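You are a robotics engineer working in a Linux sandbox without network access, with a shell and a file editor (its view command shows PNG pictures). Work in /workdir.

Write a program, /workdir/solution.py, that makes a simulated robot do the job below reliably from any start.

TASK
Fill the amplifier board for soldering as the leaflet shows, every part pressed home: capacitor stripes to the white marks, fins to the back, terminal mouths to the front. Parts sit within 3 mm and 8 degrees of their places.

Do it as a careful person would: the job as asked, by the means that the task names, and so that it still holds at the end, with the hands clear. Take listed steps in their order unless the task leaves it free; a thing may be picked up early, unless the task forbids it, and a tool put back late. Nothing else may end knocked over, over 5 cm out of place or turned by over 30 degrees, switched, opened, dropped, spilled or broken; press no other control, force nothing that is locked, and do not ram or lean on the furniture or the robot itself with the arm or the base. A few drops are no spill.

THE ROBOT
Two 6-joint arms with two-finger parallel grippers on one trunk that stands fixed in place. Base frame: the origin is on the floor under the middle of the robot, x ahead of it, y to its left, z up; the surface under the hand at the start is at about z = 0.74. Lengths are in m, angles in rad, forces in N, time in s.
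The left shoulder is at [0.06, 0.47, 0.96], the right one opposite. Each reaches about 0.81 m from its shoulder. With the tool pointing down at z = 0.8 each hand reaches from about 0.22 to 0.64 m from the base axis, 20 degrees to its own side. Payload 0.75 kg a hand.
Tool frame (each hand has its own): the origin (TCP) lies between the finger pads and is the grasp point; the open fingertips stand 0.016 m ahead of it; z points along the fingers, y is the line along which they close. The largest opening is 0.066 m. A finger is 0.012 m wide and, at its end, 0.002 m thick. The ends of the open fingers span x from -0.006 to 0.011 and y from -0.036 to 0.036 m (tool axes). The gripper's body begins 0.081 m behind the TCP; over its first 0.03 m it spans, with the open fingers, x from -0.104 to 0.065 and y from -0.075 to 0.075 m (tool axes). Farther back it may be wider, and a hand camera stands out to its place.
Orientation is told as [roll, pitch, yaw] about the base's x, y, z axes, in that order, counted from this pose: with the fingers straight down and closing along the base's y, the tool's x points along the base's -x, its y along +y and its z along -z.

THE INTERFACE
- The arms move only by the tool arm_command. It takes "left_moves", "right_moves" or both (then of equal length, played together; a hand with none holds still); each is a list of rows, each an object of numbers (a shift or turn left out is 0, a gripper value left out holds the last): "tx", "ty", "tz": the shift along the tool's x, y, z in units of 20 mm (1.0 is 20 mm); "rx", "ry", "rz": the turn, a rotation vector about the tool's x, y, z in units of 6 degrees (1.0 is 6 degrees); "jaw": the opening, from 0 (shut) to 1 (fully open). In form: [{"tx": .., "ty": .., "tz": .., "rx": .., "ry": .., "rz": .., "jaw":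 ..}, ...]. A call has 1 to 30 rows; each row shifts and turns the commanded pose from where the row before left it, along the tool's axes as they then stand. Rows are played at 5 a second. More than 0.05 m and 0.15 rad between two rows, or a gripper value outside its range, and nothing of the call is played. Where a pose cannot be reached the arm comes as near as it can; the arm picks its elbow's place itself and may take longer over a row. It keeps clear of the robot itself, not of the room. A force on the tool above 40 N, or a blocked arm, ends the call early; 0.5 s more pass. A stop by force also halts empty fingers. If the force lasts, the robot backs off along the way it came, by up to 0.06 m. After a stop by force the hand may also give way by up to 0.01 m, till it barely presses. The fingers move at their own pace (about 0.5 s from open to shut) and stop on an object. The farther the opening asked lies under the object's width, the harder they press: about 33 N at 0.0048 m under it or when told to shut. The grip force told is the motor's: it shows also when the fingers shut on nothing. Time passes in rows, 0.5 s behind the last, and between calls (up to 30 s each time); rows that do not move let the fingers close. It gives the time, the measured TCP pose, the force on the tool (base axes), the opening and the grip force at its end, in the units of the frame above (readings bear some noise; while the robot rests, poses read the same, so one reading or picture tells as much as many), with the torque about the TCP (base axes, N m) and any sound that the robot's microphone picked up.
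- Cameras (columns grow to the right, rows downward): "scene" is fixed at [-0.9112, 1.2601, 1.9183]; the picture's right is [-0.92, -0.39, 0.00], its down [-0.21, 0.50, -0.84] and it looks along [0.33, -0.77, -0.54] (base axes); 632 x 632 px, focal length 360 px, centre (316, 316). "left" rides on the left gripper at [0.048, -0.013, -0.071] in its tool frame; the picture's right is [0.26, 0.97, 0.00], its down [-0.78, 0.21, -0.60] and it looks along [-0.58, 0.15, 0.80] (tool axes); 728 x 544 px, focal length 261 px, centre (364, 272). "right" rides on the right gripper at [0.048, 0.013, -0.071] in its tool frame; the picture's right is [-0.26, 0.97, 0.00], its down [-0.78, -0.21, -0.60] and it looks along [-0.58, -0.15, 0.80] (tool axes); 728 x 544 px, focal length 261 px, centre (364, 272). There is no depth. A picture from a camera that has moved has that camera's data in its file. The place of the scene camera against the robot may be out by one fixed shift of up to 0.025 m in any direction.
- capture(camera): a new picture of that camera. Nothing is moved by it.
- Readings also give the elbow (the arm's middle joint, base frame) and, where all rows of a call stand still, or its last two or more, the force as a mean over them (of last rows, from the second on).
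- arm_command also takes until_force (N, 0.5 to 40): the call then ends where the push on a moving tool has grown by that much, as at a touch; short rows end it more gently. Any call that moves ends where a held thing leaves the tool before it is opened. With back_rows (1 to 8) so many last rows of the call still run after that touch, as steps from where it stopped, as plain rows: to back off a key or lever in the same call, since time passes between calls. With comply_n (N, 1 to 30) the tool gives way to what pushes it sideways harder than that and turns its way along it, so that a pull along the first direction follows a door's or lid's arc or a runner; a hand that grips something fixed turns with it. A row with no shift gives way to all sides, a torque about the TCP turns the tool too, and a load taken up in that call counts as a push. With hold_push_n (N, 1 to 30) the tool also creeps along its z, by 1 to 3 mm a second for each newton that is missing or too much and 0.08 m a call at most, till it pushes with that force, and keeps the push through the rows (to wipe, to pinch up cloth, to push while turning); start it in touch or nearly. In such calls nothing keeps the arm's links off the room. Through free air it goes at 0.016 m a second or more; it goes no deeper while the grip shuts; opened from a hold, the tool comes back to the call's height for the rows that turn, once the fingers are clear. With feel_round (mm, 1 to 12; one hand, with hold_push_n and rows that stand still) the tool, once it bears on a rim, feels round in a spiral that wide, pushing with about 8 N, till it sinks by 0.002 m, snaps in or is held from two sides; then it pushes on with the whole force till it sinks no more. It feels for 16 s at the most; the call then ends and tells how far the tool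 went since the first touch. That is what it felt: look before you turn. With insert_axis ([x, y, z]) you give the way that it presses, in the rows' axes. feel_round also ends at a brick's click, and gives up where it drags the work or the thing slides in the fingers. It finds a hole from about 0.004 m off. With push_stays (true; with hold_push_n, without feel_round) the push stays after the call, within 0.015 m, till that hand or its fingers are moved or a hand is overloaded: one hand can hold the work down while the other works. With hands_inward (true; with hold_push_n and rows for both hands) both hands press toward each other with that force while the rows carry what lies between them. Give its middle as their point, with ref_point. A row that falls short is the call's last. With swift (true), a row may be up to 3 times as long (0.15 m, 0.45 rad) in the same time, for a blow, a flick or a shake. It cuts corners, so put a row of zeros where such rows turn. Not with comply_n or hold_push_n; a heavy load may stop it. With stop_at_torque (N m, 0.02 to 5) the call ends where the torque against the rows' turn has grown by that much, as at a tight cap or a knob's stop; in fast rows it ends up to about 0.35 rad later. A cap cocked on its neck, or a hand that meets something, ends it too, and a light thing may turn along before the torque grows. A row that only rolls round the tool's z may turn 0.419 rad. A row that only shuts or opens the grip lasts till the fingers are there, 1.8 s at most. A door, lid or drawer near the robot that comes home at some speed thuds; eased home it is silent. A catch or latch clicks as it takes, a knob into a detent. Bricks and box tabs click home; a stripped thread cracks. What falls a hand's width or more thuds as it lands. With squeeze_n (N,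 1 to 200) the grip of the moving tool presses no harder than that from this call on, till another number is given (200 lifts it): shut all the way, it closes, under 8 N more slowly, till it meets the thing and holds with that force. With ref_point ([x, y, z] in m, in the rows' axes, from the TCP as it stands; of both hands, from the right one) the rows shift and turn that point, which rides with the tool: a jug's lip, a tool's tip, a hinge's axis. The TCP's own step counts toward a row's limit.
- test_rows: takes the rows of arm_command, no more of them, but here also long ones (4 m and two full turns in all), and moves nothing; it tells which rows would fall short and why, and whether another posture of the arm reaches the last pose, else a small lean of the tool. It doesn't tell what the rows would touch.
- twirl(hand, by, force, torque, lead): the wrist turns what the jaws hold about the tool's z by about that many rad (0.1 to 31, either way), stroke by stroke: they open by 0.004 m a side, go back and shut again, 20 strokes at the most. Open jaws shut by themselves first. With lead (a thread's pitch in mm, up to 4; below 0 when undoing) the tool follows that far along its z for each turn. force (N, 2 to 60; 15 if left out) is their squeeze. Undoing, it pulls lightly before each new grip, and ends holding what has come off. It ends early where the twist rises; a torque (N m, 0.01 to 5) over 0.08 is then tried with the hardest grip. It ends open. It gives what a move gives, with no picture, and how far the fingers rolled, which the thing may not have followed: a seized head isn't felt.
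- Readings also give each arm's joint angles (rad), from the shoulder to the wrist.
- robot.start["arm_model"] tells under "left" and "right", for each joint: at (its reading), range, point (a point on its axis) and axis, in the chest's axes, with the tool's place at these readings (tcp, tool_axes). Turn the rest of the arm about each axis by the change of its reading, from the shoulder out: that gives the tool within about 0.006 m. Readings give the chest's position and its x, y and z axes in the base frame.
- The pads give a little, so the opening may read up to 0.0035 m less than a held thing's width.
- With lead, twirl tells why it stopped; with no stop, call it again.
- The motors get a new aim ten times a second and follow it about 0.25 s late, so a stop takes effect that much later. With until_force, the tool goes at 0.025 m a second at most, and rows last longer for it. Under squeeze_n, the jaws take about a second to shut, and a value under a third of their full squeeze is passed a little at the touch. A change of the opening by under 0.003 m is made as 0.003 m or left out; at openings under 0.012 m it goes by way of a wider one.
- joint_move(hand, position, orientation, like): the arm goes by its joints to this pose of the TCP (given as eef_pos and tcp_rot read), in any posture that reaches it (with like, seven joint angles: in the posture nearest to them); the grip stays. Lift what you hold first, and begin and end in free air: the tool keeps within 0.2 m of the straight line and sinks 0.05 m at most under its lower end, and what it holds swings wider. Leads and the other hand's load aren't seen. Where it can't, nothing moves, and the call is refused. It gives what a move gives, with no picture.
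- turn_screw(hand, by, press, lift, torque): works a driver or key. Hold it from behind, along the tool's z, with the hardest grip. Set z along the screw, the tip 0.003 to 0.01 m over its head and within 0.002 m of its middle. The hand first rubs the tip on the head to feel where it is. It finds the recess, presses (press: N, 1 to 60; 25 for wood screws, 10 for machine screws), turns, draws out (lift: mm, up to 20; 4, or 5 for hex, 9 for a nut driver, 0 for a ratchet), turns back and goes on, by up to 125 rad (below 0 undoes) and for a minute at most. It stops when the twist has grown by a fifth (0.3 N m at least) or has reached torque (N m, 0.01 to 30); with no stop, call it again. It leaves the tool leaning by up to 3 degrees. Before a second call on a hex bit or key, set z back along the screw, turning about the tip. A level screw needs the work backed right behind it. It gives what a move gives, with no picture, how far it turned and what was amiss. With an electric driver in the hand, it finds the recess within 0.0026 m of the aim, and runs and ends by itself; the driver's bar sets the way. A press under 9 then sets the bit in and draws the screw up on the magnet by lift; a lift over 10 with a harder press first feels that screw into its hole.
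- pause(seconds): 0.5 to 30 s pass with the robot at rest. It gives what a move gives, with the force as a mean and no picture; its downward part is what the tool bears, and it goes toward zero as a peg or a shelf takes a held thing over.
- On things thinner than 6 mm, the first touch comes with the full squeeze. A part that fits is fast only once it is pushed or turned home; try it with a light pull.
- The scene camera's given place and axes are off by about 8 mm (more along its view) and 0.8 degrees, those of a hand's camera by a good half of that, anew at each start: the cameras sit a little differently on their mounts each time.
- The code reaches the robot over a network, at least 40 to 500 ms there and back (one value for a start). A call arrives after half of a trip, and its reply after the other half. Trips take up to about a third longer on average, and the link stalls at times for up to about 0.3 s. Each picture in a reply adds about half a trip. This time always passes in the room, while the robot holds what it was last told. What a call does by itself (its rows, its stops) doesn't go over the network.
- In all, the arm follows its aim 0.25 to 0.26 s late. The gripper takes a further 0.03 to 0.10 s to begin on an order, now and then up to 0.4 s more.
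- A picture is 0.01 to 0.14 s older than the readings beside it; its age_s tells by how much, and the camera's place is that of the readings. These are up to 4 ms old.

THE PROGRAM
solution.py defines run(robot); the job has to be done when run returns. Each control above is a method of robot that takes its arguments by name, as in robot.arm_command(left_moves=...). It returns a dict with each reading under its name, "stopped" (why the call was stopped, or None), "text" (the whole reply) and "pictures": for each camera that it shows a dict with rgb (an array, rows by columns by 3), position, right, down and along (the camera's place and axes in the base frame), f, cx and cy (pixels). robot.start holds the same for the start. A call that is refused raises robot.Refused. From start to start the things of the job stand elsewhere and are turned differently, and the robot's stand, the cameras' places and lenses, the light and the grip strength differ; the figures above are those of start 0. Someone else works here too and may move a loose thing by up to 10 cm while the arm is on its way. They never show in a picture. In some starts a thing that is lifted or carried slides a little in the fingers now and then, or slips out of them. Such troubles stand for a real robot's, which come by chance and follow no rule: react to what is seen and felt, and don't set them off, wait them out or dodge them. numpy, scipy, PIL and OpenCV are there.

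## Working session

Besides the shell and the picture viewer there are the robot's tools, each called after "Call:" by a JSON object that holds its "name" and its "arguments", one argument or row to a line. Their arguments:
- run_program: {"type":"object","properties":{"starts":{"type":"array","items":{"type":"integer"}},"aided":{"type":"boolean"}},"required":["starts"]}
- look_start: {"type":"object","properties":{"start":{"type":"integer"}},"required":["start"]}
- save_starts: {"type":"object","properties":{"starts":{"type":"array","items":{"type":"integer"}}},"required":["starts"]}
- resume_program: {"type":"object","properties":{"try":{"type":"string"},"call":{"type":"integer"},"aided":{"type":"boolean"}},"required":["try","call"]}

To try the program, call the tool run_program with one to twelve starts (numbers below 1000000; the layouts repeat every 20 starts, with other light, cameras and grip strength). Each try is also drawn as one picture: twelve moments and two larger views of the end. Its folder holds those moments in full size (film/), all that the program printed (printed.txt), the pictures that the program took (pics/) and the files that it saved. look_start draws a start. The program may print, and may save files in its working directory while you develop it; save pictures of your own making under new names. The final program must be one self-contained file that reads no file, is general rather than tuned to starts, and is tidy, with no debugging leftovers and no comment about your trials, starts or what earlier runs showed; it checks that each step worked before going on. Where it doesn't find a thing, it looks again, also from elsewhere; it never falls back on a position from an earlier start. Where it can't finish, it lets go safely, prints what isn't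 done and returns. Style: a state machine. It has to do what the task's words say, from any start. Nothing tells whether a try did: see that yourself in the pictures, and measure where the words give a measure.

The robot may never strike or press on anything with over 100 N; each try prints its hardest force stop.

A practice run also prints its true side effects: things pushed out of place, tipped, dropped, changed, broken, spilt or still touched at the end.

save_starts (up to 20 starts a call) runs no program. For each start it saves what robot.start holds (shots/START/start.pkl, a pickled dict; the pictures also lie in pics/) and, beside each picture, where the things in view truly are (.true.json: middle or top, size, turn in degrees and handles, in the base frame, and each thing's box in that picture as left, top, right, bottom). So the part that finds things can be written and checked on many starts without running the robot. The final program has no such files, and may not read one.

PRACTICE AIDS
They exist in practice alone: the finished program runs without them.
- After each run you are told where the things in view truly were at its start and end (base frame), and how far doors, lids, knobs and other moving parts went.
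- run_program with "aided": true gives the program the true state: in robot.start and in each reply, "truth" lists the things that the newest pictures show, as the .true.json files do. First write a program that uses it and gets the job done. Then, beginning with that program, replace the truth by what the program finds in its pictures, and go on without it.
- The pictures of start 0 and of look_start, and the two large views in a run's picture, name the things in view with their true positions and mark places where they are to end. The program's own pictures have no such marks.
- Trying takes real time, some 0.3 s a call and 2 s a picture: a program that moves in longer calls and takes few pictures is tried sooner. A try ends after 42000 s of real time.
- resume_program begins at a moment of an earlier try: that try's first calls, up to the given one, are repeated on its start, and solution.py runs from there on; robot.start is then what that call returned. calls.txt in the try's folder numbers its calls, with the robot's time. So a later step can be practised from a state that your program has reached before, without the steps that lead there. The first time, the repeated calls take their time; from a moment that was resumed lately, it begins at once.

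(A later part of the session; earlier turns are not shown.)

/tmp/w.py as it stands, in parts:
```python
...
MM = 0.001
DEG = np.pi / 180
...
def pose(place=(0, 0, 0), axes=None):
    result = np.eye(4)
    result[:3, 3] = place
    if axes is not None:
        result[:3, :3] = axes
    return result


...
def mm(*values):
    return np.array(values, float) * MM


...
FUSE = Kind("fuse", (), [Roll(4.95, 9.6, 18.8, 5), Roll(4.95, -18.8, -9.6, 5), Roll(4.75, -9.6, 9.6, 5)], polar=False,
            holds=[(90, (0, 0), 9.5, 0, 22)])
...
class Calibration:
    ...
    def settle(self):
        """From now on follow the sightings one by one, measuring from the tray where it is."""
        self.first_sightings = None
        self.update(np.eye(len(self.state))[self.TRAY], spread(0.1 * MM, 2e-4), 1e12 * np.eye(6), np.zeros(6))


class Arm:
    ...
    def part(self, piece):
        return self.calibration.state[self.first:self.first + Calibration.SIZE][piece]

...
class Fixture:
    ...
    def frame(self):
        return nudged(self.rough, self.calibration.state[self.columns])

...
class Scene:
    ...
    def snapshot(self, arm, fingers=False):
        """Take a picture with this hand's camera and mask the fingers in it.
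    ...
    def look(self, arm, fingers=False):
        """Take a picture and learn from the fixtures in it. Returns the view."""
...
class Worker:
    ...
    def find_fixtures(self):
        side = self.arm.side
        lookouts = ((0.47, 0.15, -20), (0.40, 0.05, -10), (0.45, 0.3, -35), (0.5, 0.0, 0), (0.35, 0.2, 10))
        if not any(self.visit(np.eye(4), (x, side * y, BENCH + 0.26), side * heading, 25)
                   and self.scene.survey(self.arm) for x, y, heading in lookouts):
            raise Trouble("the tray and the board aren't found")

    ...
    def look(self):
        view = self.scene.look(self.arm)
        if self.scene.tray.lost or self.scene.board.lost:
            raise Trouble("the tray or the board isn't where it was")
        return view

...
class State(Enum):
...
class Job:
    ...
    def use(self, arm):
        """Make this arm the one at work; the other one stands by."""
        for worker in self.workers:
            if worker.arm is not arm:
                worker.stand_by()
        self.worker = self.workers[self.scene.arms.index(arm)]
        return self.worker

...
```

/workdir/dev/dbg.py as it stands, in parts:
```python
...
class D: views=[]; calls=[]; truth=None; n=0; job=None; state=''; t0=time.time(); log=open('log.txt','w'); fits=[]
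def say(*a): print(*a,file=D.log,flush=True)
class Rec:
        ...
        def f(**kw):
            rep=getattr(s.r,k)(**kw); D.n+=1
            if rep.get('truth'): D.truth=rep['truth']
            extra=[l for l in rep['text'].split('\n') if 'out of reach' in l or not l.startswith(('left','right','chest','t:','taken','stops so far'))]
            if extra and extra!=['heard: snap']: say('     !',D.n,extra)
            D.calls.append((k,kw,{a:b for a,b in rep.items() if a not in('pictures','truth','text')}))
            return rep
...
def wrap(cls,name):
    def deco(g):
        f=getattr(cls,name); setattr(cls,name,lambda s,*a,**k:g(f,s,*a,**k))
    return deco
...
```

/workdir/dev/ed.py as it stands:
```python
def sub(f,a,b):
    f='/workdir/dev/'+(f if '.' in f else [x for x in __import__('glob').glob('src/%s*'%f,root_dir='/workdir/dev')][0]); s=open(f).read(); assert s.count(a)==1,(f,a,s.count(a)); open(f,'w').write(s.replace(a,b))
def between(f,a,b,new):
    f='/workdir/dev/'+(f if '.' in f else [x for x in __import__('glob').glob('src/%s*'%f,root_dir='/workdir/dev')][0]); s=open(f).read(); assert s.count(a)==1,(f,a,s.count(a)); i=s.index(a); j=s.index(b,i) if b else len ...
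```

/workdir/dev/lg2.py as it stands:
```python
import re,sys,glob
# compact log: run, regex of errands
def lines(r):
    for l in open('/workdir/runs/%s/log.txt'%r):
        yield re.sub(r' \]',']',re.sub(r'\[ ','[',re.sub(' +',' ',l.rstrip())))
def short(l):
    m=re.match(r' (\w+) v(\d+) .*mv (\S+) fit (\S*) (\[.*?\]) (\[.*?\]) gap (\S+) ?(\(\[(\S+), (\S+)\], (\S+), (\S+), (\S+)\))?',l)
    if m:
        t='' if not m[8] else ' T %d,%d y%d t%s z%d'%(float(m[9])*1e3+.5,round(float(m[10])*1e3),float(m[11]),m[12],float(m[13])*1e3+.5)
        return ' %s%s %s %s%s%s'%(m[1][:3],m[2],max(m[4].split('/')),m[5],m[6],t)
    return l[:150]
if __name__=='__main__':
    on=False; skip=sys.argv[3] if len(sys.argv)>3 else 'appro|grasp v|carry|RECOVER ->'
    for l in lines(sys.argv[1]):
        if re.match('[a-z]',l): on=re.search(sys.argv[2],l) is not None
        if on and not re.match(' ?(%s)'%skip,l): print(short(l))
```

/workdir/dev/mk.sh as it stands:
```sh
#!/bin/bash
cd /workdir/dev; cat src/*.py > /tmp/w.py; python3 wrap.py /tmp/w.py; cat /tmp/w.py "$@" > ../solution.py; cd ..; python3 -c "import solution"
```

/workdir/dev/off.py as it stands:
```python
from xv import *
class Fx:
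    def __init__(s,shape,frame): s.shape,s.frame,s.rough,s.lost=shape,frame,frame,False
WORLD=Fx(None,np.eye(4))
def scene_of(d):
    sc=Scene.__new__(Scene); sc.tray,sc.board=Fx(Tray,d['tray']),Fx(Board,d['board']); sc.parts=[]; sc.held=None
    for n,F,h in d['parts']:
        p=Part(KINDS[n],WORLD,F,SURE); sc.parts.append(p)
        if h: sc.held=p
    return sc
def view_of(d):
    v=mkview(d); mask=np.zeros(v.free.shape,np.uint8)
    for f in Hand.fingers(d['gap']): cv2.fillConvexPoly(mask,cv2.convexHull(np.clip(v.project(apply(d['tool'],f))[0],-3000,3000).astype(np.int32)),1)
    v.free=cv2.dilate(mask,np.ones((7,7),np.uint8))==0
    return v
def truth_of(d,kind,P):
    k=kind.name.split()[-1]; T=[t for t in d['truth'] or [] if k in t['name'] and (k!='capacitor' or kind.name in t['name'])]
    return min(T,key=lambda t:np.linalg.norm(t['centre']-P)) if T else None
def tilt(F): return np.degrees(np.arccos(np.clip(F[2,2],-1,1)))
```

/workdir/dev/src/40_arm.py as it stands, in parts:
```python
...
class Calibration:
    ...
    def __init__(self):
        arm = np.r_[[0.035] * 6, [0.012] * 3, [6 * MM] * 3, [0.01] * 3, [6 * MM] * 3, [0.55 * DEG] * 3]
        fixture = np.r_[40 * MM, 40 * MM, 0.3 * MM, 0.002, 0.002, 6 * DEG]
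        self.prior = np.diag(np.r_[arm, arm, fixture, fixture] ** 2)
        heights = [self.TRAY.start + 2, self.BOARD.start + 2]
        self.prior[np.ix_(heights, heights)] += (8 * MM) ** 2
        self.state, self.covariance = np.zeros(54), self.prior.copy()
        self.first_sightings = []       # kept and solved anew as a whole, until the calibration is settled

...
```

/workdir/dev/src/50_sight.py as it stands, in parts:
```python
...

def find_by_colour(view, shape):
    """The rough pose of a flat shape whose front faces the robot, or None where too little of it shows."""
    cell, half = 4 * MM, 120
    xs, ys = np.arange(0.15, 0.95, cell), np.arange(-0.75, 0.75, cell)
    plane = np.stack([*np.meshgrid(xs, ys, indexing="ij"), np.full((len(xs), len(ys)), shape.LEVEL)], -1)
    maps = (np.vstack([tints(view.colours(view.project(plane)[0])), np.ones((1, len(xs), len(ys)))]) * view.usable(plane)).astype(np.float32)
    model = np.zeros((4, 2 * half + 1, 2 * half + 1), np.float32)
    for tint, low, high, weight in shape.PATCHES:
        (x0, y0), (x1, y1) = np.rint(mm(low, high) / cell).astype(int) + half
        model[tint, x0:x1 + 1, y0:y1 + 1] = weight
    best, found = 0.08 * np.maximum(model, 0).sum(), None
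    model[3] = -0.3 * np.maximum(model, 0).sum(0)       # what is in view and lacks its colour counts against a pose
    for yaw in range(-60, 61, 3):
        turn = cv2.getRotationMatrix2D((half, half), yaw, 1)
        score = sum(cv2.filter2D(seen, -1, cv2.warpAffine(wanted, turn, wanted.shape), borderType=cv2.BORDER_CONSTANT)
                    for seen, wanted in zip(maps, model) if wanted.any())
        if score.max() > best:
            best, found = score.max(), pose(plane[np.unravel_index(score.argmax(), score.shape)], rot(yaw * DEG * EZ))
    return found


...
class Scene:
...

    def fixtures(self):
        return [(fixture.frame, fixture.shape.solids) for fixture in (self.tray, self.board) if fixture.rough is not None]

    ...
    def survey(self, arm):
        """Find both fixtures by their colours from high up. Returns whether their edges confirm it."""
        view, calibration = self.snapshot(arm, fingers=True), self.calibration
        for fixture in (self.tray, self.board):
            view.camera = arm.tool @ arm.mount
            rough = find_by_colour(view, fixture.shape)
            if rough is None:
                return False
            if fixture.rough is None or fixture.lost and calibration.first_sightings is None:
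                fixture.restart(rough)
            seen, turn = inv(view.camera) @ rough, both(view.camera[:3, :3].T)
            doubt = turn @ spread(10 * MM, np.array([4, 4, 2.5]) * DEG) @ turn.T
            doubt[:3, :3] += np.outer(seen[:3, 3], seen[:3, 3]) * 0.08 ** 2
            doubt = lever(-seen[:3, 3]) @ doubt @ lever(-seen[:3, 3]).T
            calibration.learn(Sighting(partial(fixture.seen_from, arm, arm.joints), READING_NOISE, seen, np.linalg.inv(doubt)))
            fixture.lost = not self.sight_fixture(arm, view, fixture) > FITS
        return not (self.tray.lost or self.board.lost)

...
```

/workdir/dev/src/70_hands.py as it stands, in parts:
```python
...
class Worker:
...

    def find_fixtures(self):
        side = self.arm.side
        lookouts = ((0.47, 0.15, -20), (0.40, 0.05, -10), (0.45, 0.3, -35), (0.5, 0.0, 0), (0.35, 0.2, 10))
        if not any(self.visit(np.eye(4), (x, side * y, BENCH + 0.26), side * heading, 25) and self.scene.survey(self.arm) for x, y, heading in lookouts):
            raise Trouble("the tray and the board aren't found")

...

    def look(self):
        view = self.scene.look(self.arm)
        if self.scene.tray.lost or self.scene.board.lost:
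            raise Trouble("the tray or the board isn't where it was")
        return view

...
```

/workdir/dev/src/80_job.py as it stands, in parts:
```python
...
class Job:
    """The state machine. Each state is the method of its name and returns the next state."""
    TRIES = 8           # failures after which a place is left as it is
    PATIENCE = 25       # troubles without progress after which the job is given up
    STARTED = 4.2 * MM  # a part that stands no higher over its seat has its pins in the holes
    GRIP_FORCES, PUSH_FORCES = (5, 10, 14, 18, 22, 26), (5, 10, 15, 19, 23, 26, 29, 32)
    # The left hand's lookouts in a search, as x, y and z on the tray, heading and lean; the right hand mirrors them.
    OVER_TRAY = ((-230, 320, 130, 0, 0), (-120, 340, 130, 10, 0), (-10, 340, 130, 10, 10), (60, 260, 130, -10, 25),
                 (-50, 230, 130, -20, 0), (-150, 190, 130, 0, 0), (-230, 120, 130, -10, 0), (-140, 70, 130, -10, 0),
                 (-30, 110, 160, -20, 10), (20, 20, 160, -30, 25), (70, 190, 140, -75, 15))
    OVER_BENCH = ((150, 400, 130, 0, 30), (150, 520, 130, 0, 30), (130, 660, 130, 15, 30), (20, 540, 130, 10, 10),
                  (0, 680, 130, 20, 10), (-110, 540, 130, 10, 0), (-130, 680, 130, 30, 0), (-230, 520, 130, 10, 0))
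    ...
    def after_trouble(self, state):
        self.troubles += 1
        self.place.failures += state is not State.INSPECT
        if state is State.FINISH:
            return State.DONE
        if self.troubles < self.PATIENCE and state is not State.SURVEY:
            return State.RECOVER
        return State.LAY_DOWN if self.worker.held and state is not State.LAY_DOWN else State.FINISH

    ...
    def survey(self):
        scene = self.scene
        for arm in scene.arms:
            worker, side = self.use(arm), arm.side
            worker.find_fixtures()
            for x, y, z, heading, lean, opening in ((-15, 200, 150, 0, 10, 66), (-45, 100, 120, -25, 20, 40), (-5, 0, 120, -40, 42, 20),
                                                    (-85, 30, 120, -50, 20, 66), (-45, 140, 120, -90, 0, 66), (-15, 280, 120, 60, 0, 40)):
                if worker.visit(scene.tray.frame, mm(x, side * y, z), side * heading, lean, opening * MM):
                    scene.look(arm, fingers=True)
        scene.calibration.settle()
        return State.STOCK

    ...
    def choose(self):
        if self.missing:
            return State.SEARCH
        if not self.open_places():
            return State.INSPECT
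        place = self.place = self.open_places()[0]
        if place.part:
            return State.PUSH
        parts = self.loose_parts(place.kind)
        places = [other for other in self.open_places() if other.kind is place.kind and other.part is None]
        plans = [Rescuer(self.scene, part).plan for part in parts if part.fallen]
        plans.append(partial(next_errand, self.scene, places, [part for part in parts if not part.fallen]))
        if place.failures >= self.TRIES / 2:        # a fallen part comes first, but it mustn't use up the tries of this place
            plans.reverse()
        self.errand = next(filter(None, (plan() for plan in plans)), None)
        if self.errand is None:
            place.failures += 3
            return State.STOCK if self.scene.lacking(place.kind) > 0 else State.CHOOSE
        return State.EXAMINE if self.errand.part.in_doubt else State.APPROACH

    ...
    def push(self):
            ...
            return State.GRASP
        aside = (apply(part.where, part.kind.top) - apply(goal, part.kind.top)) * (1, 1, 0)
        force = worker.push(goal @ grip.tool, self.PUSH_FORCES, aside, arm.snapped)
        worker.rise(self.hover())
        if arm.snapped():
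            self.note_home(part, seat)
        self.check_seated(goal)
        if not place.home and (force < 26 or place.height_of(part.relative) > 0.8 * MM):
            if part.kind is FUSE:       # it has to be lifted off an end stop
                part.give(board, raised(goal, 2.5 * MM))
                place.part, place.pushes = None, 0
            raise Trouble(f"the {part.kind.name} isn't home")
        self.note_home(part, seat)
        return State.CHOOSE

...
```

```bash
cd /workdir/dev; cat > e1.py <<'EOF'
from ed import *
sub('50','''def find_by_colour(view, shape):
    """The rough pose of a flat shape whose front faces the robot, or None where too little of it shows."""''',
'''def find_by_colour(view, shape, near=None):
    """The rough pose of a flat shape whose front faces the robot, near a given pose or anywhere; None where too little of it shows."""''')
sub('50','''    best, found = 0.08 * np.maximum(model, 0).sum(), None
''','''    sought = near is None or np.linalg.norm(plane[..., :2] - near[:2, 3], axis=-1) < 0.16
    best, found = (0.2 if near is None else 0.04) * np.maximum(model, 0).sum(), None
''')
sub('50','''        score = sum(cv2.filter2D(seen, -1, cv2.warpAffine(wanted, turn, wanted.shape), borderType=cv2.BORDER_CONSTANT)
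                    for seen, wanted in zip(maps, model) if wanted.any())''','''        score = sought * sum(cv2.filter2D(seen, -1, cv2.warpAffine(wanted, turn, wanted.shape), borderType=cv2.BORDER_CONSTANT)
                             for seen, wanted in zip(maps, model) if wanted.any())''')
sub('50','''        view, calibration = self.snapshot(arm, fingers=True), self.calibration
        for fixture in (self.tray, self.board):
            view.camera = arm.tool @ arm.mount
            rough = find_by_colour(view, fixture.shape)
''','''        view, calibration = self.snapshot(arm, fingers=True), self.calibration
        view.camera = arm.tool @ arm.mount
        board = find_by_colour(view, Board)     # the tray's two halves look alike, but the board stands between them
        for fixture in (self.tray, self.board):
            rough = None if board is None else find_by_colour(view, fixture.shape, near=board)
''')
sub('40','''        self.state, self.covariance = np.zeros(54), self.prior.copy()
''','''        self.start_over()

    def start_over(self):
        self.state, self.covariance = np.zeros(54), self.prior.copy()
''')
sub('50','''    def fixtures(self):
''','''    def start_over(self):
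        """Forget where the fixtures seemed to be, and all that was learnt from them."""
        self.calibration.start_over()
        for fixture in (self.tray, self.board):
            fixture.rough, fixture.lost = None, True

    def fixtures(self):
''')
sub('70','''    def look(self):
        view = self.scene.look(self.arm)
''','''    def look(self, fingers=False):
        view = self.scene.look(self.arm, fingers)
''')
sub('70','''    def find_fixtures(self):
        side = self.arm.side
        lookouts = ((0.47, 0.15, -20), (0.40, 0.05, -10), (0.45, 0.3, -35), (0.5, 0.0, 0), (0.35, 0.2, 10))
''','''    def find_fixtures(self, first=0):
        """Look for the tray and the board from one lookout after another, beginning with the given one."""
        side = self.arm.side
        lookouts = np.roll([(0.47, 0.15, -20), (0.40, 0.05, -10), (0.45, 0.3, -35), (0.5, 0.0, 0), (0.35, 0.2, 10)], -first, 0)
''')
sub('80','''        scene = self.scene
        for arm in scene.arms:
            worker, side = self.use(arm), arm.side
            worker.find_fixtures()
''','''        scene = self.scene
        scene.start_over()
        for arm in scene.arms:
            worker, side = self.use(arm), arm.side
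            worker.find_fixtures(first=self.troubles)
''')
sub('80','''                    scene.look(arm, fingers=True)
        scene.calibration.settle()''','''                    worker.look(fingers=True)
        scene.calibration.settle()''')
sub('80','''        self.place.failures += state is not State.INSPECT
        if state is State.FINISH:
            return State.DONE
        if self.troubles < self.PATIENCE and state is not State.SURVEY:
''','''        if state is State.SURVEY:
            return State.SURVEY if self.troubles < 5 else State.FINISH
        if state is State.FINISH:
            return State.DONE
        self.place.failures += state is not State.INSPECT
        if self.troubles < self.PATIENCE:
''')
EOF
./py e1.py; ./py fu.py 039 2>&1 | cut -c1-260; sed -n '/^fuse/,$p' ../runs/039_start409/log.txt | sed 's/array//g; s/  */ /g' | cut -c1-190 | sed -n '12,62p'
```

```text
409
   l6
   l6 ~0.3/1.5,-2.0 |2.0>-2.6@14S
   l21 ~1.8/1.5,-1.4 |5.5>3.0@22 t3,7 s-6 |P1.5>-1.4@29 t0,5 s-7
   l18 ~0.9/1.5,-3.2 |1.3>-0.3@22 t0,3 s-5 |P-2.5>-2.5@5S   others [14. 14. 14.]
413
   l6 ~0.5/1.5,-1.9 |3.7>-2.0@22 t1,3 s2 |P-0.5>-2.5@10S
   l21 ~0.4/1.5,-2.1 |3.2>-0.4@14S   others 
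429   others 
433
   l6 ~0.5/1.5,-1.0 |3.5>-1.1@14S
   l21 ~0.9/1.5,-3.2 |1.9>1.0@22 t0,5 s-7 |P0.2>-1.3@26 t1,4 s-7
   l21 ~2.2/1.5,-1.5 |3.3>2.7@22 t3,5 s-4 |P-0.4>-4.0@10S   others [10. 10. 10.]
 set_d v47 0.85/0.73 mv 0.6 fit 0.57/0.61 [ 0. -0. -0.1] [-0. -0.1 -0. ] gap 8.6 ([0.459, 0.044], -90.0, 1, 0.773)
 land [0.1 0.6 1. ] calls 4 0.6
 sink [ 1.4 -0.4 -0.2]
 relea v48 0.82/0.75 mv 0.4 fit 0.65 [0.2 0.2 0.1] [-0.1 0. 0. ] gap 17.5 ([0.46, 0.045], -90.0, 11, 0.758)
fuse [-43. 113.2] [-104.8 45.2] left hd 90 ln 6 h 5 -> board call 137 t 204
 appro v49 0.76/0.89 mv 0.5 fit 0.78 [ 0.1 0. -0.2] [ 0.1 0. -0. ] gap 25.4 ([0.46, 0.045], -90.0, 11, 0.758)
 grasp v50 0.78/0.89 mv 0.2 fit 0.64/0.64 [ 0.2 0. -0.1] [-0. 0.2 -0.2] gap 8.6 ([0.459, 0.048], -90.0, 11, 0.791)
 carry v51 0.80/0.89 mv 0.4 fit 0.65/0.65 [ 0. -0. 0.] [0. 0. 0.1] gap 8.6 ([0.535, 0.115], -90.0, 12, 0.84)
 inser v52 0.76/0.83 mv 0.4 fit 0.65/0.66 [-0. 0. 0.1] [ 0. -0.1 -0. ] gap 8.6 ([0.528, 0.112], -90.0, 12, 0.808)
 land [ 0.2 -0.4 3.1] calls 14 2.6/1.6/0.5
 settle 1:1.6,-0.1,-1.1(0)
 slide 0.3 of 1.5 dz -2.0 in 5 
 inse 5:0.2,0.1,2.0(8) 10:0.1,0.4,-0.1(14) 14:-0.2,0.3,-2.6(14)S
 relea v53 0.80/0.86 mv 0.5 fit 0.79 [ 0.1 -0.3 -1.4] [-0.4 0. -0.2] gap 17.5 ([0.531, 0.113], -90.0, 11, 0.795)
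fuse [-43. 62.2] [-105.7 -44.9] left hd -90 ln 21 h 6 -> board call 177 t 272
 appro v54 0.78/0.87 mv 0.5 fit 0.73 [-0. -0.1 -0.2] [-0. -0. -0.3] gap 17.5 ([0.459, -0.045], -90.0, 11, 0.758)
 grasp v55 0.77/0.86 mv 0.4 fit 0.71/0.71/0.71/0.71/0.71/0.71/0.71/0.71/0.72/0.71/0.71/0.71/0.33/0.42 [-0.4 0.1 -0.1] [-0.1 0.4 -0.4] gap 8.6 ([0.457, -0.044], -90.0, 11, 0.792)
 carry v56 0.85/0.88 mv 0.6 fit 0.70/0.69 [-0. 0. -0.] [ 0. -0.1 -0.1] gap 8.6 ([0.535, 0.061], -89.0, 11, 0.835)
 inser v57 0.81/0.86 mv 0.6 fit 0.68/0.66 [-0. 0. 0.1] [ 0. -0. 0.] gap 8.6 ([0.532, 0.058], -91.0, 13, 0.812)
 land [-0.5 -0.6 5.9] calls 5 0.7
 settle 1:0.3,-0.9,1.9(0) 1:-0.5,-0.4,0.6(1) 1:-0.5,-0.3,0.6(1) 2:-0.2,-0.1,-0.4(3)
 slide 1.8 of 1.5 dz -1.4 in 8 
 inse 5:1.0,-0.2,5.5(4) 5:1.0,-0.3,5.4(5) 5:1.0,-0.4,5.4(5) 5:1.0,-0.4,5.4(5) 10:1.1,-0.5,4.6(10) 14:1.8,-0.6,3.8(15) 18:2.0,-0.8,3.1(18) 22:1.7,-0.7,3.0(26)
 press v58 0.53/0.79 mv 1.8 fit 0.65/0.65/0.62/0.62/0.64/0.65/0.68/0.66/0.65/0.65/0.69/0.66/0.45/0.50 [-0.3 0. -0.1] [ 0.4 -4.5 1. ] gap 8.6 ([0.53, 0.062], -94.0, 13, 0.798)
 released unsnapped
 relea v59 0.86/0.87 mv 0.4 fit 0.75 [-0. -0.7 -0.5] [-0.6 0. -0.3] gap 17.5 ([0.53, 0.062], -94.0, 13, 0.798)
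 push v60 0.84/0.92 mv 0.5 fit 0.74 [-0. -1.5 1.6] [-2.3 -0. -0.5] gap 9.2 ([0.53, 0.062], -94.0, 13, 0.798)
 land [ 0.3 -0.8 2.4] calls 5 0.8
 push hd -0 ln 18 h 16 5:0.5,-1.0,1.5(12) 10:0.2,-0.7,1.3(15) 15:-0.2,-0.1,-0.4(18) 19:-0.6,0.1,-0.7(25) 23:-1.0,-0.0,-0.9(25) 26:-1.1,-0.0,-1.1(29) 29:-0.8,-0.2,-1.4(38)
 push v61 0.84/0.92 mv 0.6 fit 0.76 [ 0.1 -1.6 0. ] [-6.7 0. 0.7] gap 9.2 ([0.531, 0.063], -90.0, 15, 0.795)
 TROUBLE PUSH the fuse isn't home call 237
 RECOVER -> CHOOSE 239 home 1
fuse [-43. 62.2] [-43.5 62.6] left hd -90 ln 18 h 6 -> board call 239 t 386
 appro v62 0.86/0.88 mv 0.3 fit 0.51 [0.4 0.4 0. ] [-0.7 0. 0.4] gap 18.2 ([0.531, 0.063], -90.0, 15, 0.795)
 grasp v63 0.86/0.90 mv 0.6 fit 0.62/0.63/0.63/0.64/0.66/0.66/0.66/0.65/0.62/0.65/0.65/0.65/0.26/0.28 [-1.7 0.1 1.2] [-0. -6.4 -0.1] gap 8.6 ([0.529, 0.065], -90.0, 15, 0.832)
 carry v64 0.86/0.89 mv 0.3 fit 0.63/0.63 [-0. -0. -0.] [ 0. -0.1 0. ] gap 8.6 ([0.528, 0.063], -90.0, 15, 0.834)
 inser v65 0.84/0.86 mv 0.5 fit 0.64/0.68 [ 0. -0. -0.] [-0. 0. -0.] gap 8.6 ([0.531, 0.063], -90.0, 15, 0.811)
 land [-0.1 0.5 3. ] calls 6 1.5/0.5
 settle 1:-0.5,-0.1,-0.6(2)
 slide 0.9 of 1.5 dz -3.2 in 5 
 inse 5:0.4,0.0,1.3(8) 5:0.4,0.2,0.9(10) 5:0.3,0.1,0.8(9) 5:0.4,0.2,0.7(10) 10:0.2,0.2,-0.1(14) 14:-0.1,0.2,-0.2(19) 18:-0.5,0.2,-0.4(23) 22:-0.8,0.4,-0.3(27)
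 press v66 0.78/0.83 mv 1.8 fit 0.62/0.65/0.50/0.50/0.64/0.63/0.66/0.66/0.68/0.66/0.55/0.56/0.22/0.21 [-0.3 -0.1 0.3] [-0. -4.1 -0.1] gap 8.6 ([0.531, 0.066], -90.0, 14, 0.795)
 released unsnapped
 relea v67 0.86/0.87 mv 0.5 fit 0.66 [ 0.1 -0.7 -0.6] [-1.3 -0. -0.4] gap 17.5 ([0.531, 0.066], -90.0, 15, 0.795)
 push v68 0.84/0.92 mv 0.4 fit 0.74 [ 0. 0.3 -0.8] [-4.5 0. 0.5] gap 9.2 ([0.531, 0.066], -90.0, 15, 0.795)
 land [0.7 0.5 1.5] calls 12 1.4/2.9/0.9
 push hd -0 ln 18 h 16 5:-0.2,0.3,-2.5(9)S
 push v69 0.84/0.92 mv 0.5 fit 0.84 [-0.1 0.6 -2.3] [ 0. -0. 0.1] gap 9.2 ([0.531, 0.066], -90.0, 19, 0.795)
 PUSH -> CHOOSE 297 home 2
terminal block [-43. -82.] [ -74.9 -209.8] right hd -0 ln 18 h 13 -> board call 297 t 473
 appro v70 0.80/0.78 mv 0.4 fit 0.65/0.59 [ 0.4 -0.5 0. ] [-0.6 -1.3 -0.4] gap 35.6 ([0.49, -0.21], -90.0, 0, 0.758)
```

```bash
cd /workdir/dev; sed -n '/^fuse/,$p' ../runs/039_start409/log.txt | sed 's/array//g; s/  */ /g' | cut -c1-330 | sed -n '1,8p'; grep -h "^     !" ../runs/03*/log.txt | sed 's/[0-9.]\+/N/g' | cut -c1-200 | sort | uniq -c | sort -rn | head -8; sed -n '/    def stock(self):/,/    def choose/p' src/80_job.py | cut -c1-200; sed -n '/    def follow/,/    def press/p' src/40_arm.py | cut -c1-200
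```

```text
fuse [-43. 113.2] [-105.7 45.5] left hd -90 ln 6 h 5 -> board call 59 t 110
 appro v26 0.76/0.88 mv 0.5 fit 0.69 [-0. -0.3 -0.2] [-0.2 -0. -0. ] gap 25.7 ([0.459, 0.045], -90.0, 11, 0.758)
 ! 76 ['stopped in row 4 (left hand): the held thing left the tool; the commanded pose is now the measured one']
 TROUBLE GRASP the arm was stopped as it rose call 76
 RECOVER -> CHOOSE 79 home 0
 find fuse [-105. 45. 8.] v38-43 (([-105.8, 48.7, 11.7]), 0, '0.50') ([0.459, 0.048], -90.0, 3, 0.759)
 SEARCH -> CHOOSE 114 home 0
fuse [-43. 113.2] [-105.8 48.7] left FALLEN h91 l-0 s0 / h91 l-0 s0 -> [-105. 45.] call 114 t 179
      3      ! N ['stopped in row N (left hand): the force on the tool passed its limit at N N (the readings are from after the stop); the commanded pose is now the measured one']
      2      ! N ["right hand out of reach, approached as far as the arm can: row N (row N: the arm would meet the robot's body; short by N m and N rad)"]
      1      ! N ['stopped in row N (left hand): the held thing left the tool; the commanded pose is now the measured one']
      1      ! N ['left hand out of reach, approached as far as the arm can: row N (row N: the arm is stretched; short by N m and N rad)']
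    def stock(self):
        scene = self.scene
        x, y, heading = ((0, 0, 0), (-20, 35, 15), (15, -30, -20))[self.stocktakes % 3]
        self.stocktakes += 1
        found = []
        for arm in sorted(scene.arms, key=lambda arm: arm is not self.worker.arm):
            worker, side, views = self.use(arm), arm.side, []
            for row, along in ((-100, 315), (-40, 315), (20, 315), (20, 245), (-40, 245), (-100, 245), (-120, 60)):
                if worker.visit(scene.tray.frame, mm(row + x, side * (along + y), 103), side * heading):
                    views.append(worker.look())
            found += scene.find_parts(views, side)
        scene.take_stock(found)
        if self.stocktakes > 1 and scene.lacking(self.place.kind) > 0:
            self.missing.append((self.place.kind, self.worker.arm.tool[:3, 3]))
        return State.CHOOSE

    def search(self):
        """Look over each half of the tray, then the bench beside it, and go round whatever doesn't belong there."""
        scene, (kind, last_seen), views, checked = self.scene, self.missing.pop(), [], []
        near, far = self.arms_from(last_seen)
        stages = ((near, self.OVER_TRAY, Tray.over_apron, 0.1, 3),
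                  (far, self.OVER_TRAY, Tray.over_apron, 0.03, 3),
                  (near, self.OVER_BENCH, Tray.over_outskirts[scene.arms.index(near)], 0.03, 7))
        for arm, lookouts, space, least, count in stages:
            views += self.use(arm).look_over(lookouts)
            for point in suspects(scene, views, space, least, count):
                if all(np.linalg.norm(point - other) > 10 * MM for other in checked):
                    checked.append(point)
                    where = find_fallen(scene, self.use(self.arms_from(point)[0]).look_round(point), kind, point)
                    if where is not None:
                        self.adopt(kind, where)
                        return State.CHOOSE
        return State.CHOOSE

    def adopt(self, kind, where):
        """Note a part that was found again. It has fallen, unless it stands in a slot or in its holes."""
        scene = self.scene
        in_slot = kind is not FUSE and where[2, 2] > np.cos(5 * DEG) and (inv(scene.tray.frame) @ where)[2, 3] < (Tray.TOP + 2) * MM
        free = (place for place in self.places if place.kind is kind and place.part is None)
        place = next((place for place in free if place.height_of(inv(scene.board.frame) @ where) < self.STARTED), None)
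        if place:
            place.part = Part(kind, scene.board, where, SURE)
        scene.parts.append(place.part if place else Part(kind, scene.tray, where, fallen=not in_slot))

    def look_closely(self, part, doubt=STANDING):
        """Look at a part from the front until it is seen and its way round is sure. Returns whether it is seen."""
        worker = self.use(self.arms_from(part.where[:3, 3])[0])
        seen = False
        for x, y, heading in ((-15, 0, 0), (-40, 20, -20), (-5, -20, 25)):
            if worker.visit(pose(part.where[:3, 3]), mm(x, y * worker.arm.side, 75), heading * worker.arm.side, 20):
                seen |= worker.spot(part, doubt)
            if seen and not part.in_doubt:
                break
        return seen

    def examine(self):
        part = self.errand.part
        if not self.look_closely(part):
            self.forget(part)
            raise Trouble(f"the {part.kind.name} isn't where it was")
        if part.in_doubt:
            raise Trouble(f"it isn't clear which way round the {part.kind.name} stands")
        return State.CHOOSE

    # one part's way

    def choose(self):
    def follow(self, path, opening=None, still=0, learn=True):
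        """Go through a list of joint readings, each joint's aim leading by its play."""
        lead, anchor, way, aims = np.clip(self.aim - self.joints, *self.lead), self.joints, np.zeros(6), []
        for joints in path:
            moved = np.abs(joints - anchor) > 0.0006
            way = np.where(moved, np.sign(joints - anchor), way)
            anchor = np.where(moved, joints, anchor)
            lead = np.where(way > 0, self.lead[1], np.where(way < 0, self.lead[0], lead))
            aims.append(joints + lead)
        played = self.play(aims, opening, still)
        if learn and played and not self.touches():
            miss = np.clip(path[-1] - self.joints, -0.012, 0.012) * np.abs(way)
            self.lead += miss * np.array([np.where(way < 0, 0.4, 0.15), np.where(way > 0, 0.4, 0.15)])
            middle = self.lead.mean(0)
            half = np.clip((self.lead[1] - self.lead[0]) / 2, 0.3 * self.PLAY, 1.7 * self.PLAY)
            self.lead = np.array([middle - half, middle + half])
        return played

    def press(self, shift, force, point, rows=1):
```

```bash
cd /workdir/dev; cat > e2.py <<'EOF'
from ed import *
sub('80','''            if part.kind is FUSE:       # it has to be lifted off an end stop
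''','''            if part.kind is FUSE:       # its high end has to be lifted off an end stop, and to land farther from it
                away = pose(-0.4 * MM * np.clip(part.relative[2, 1] / (5 * DEG), -1, 1) * seat[:3, 1])
                place.seats = [away @ each for each in place.seats]
''')
sub('80','TRIES = 8           #','TRIES = 16          #')
sub('80','PATIENCE = 25 ','PATIENCE = 40 ')
sub('80','place.failures += 3','place.failures += 4')
EOF
./py e2.py; grep -n "seats" src/*.py | cut -c1-190; cat > hook_fuse.py <<'EOF'
CUT=900
@wrap(Job,'choose')
def _(f,s):
    return State.FINISH if sum(p.home for p in s.places)>=2 else f(s)
@wrap(Scene,'survey')
def _(f,s,arm):
    r=f(s,arm); say('   survey',arm.name,r,None if s.tray.rough is None else s.tray.frame[:2,3]*1e3,None if s.board.rough is None else s.board.frame[:2,3]*1e3)
    if r and not hasattr(D,'spoilt') and int(abs(s.robot.start['left_eef_pos'][0])*1e4)%4==0:
        D.spoilt=1; say('   SPOILT'); s.tray.rough=pose(mm(-30,70,0))@s.tray.rough; s.board.rough=pose(mm(-30,70,0))@s.board.rough; s.calibration.first_sightings=None
    return r
EOF
./mk.sh dbg.py hook_fuse.py
```

```text
src/60_grips.py:98:    """A place on the board: its seats (one or both ways round), the part in it, and whether that is home."""
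src/60_grips.py:102:        self.kind, self.seats = kind, [seat] if kind.polar else [seat, seat @ HALF_TURN]
src/60_grips.py:108:        return max(self.seats, key=lambda seat: seat[:3, 0] @ relative[:3, 0])
src/60_grips.py:189:    def free(self, seats):
src/60_grips.py:190:        """Those of the tray's seats that have room for the part."""
src/60_grips.py:192:        return [seat for seat in seats if clearance(apply(tray @ seat, self.part.kind.skin), others) > 12 * MM]
src/60_grips.py:194:    def free_seats(self):
src/60_grips.py:197:        seats = [pose(spot) @ turn for spot in spots for turn in (np.eye(4), HALF_TURN)]
src/60_grips.py:198:        return self.free(seats + [pose(mm(Tray.LEDGE, y, 0)) for y in (0, -40, 40) if kind is TRANSISTOR])
src/60_grips.py:212:        kind, frames = self.part.kind, [self.scene.board.frame @ seat for seat in place.seats]
src/60_grips.py:228:        errand = put and Errand(part, put[1], put[2], self.scene.board, place.seats[put[3]])
src/60_grips.py:231:        for stop in self.free_seats() if takes else ():
src/60_grips.py:246:        for seats in (self.free_seats(), self.free_beds(grip)):
src/60_grips.py:247:            seats = [seat for seat in seats if self.room(arm, grip, tray.frame @ seat) > -2.5 * MM]
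src/60_grips.py:248:            if seats:
src/60_grips.py:249:                return Errand(self.part, arm, grip, tray, max(seats, key=merit))
src/60_grips.py:273:        for seat in self.free_seats():
src/60_grips.py:294:    distances = np.array([[np.linalg.norm((scene.board.frame @ place.seats[0] - part.where)[:3, 3]) for part in parts] for place in places])
src/80_job.py:405:                place.seats = [away @ each for each in place.seats]
```

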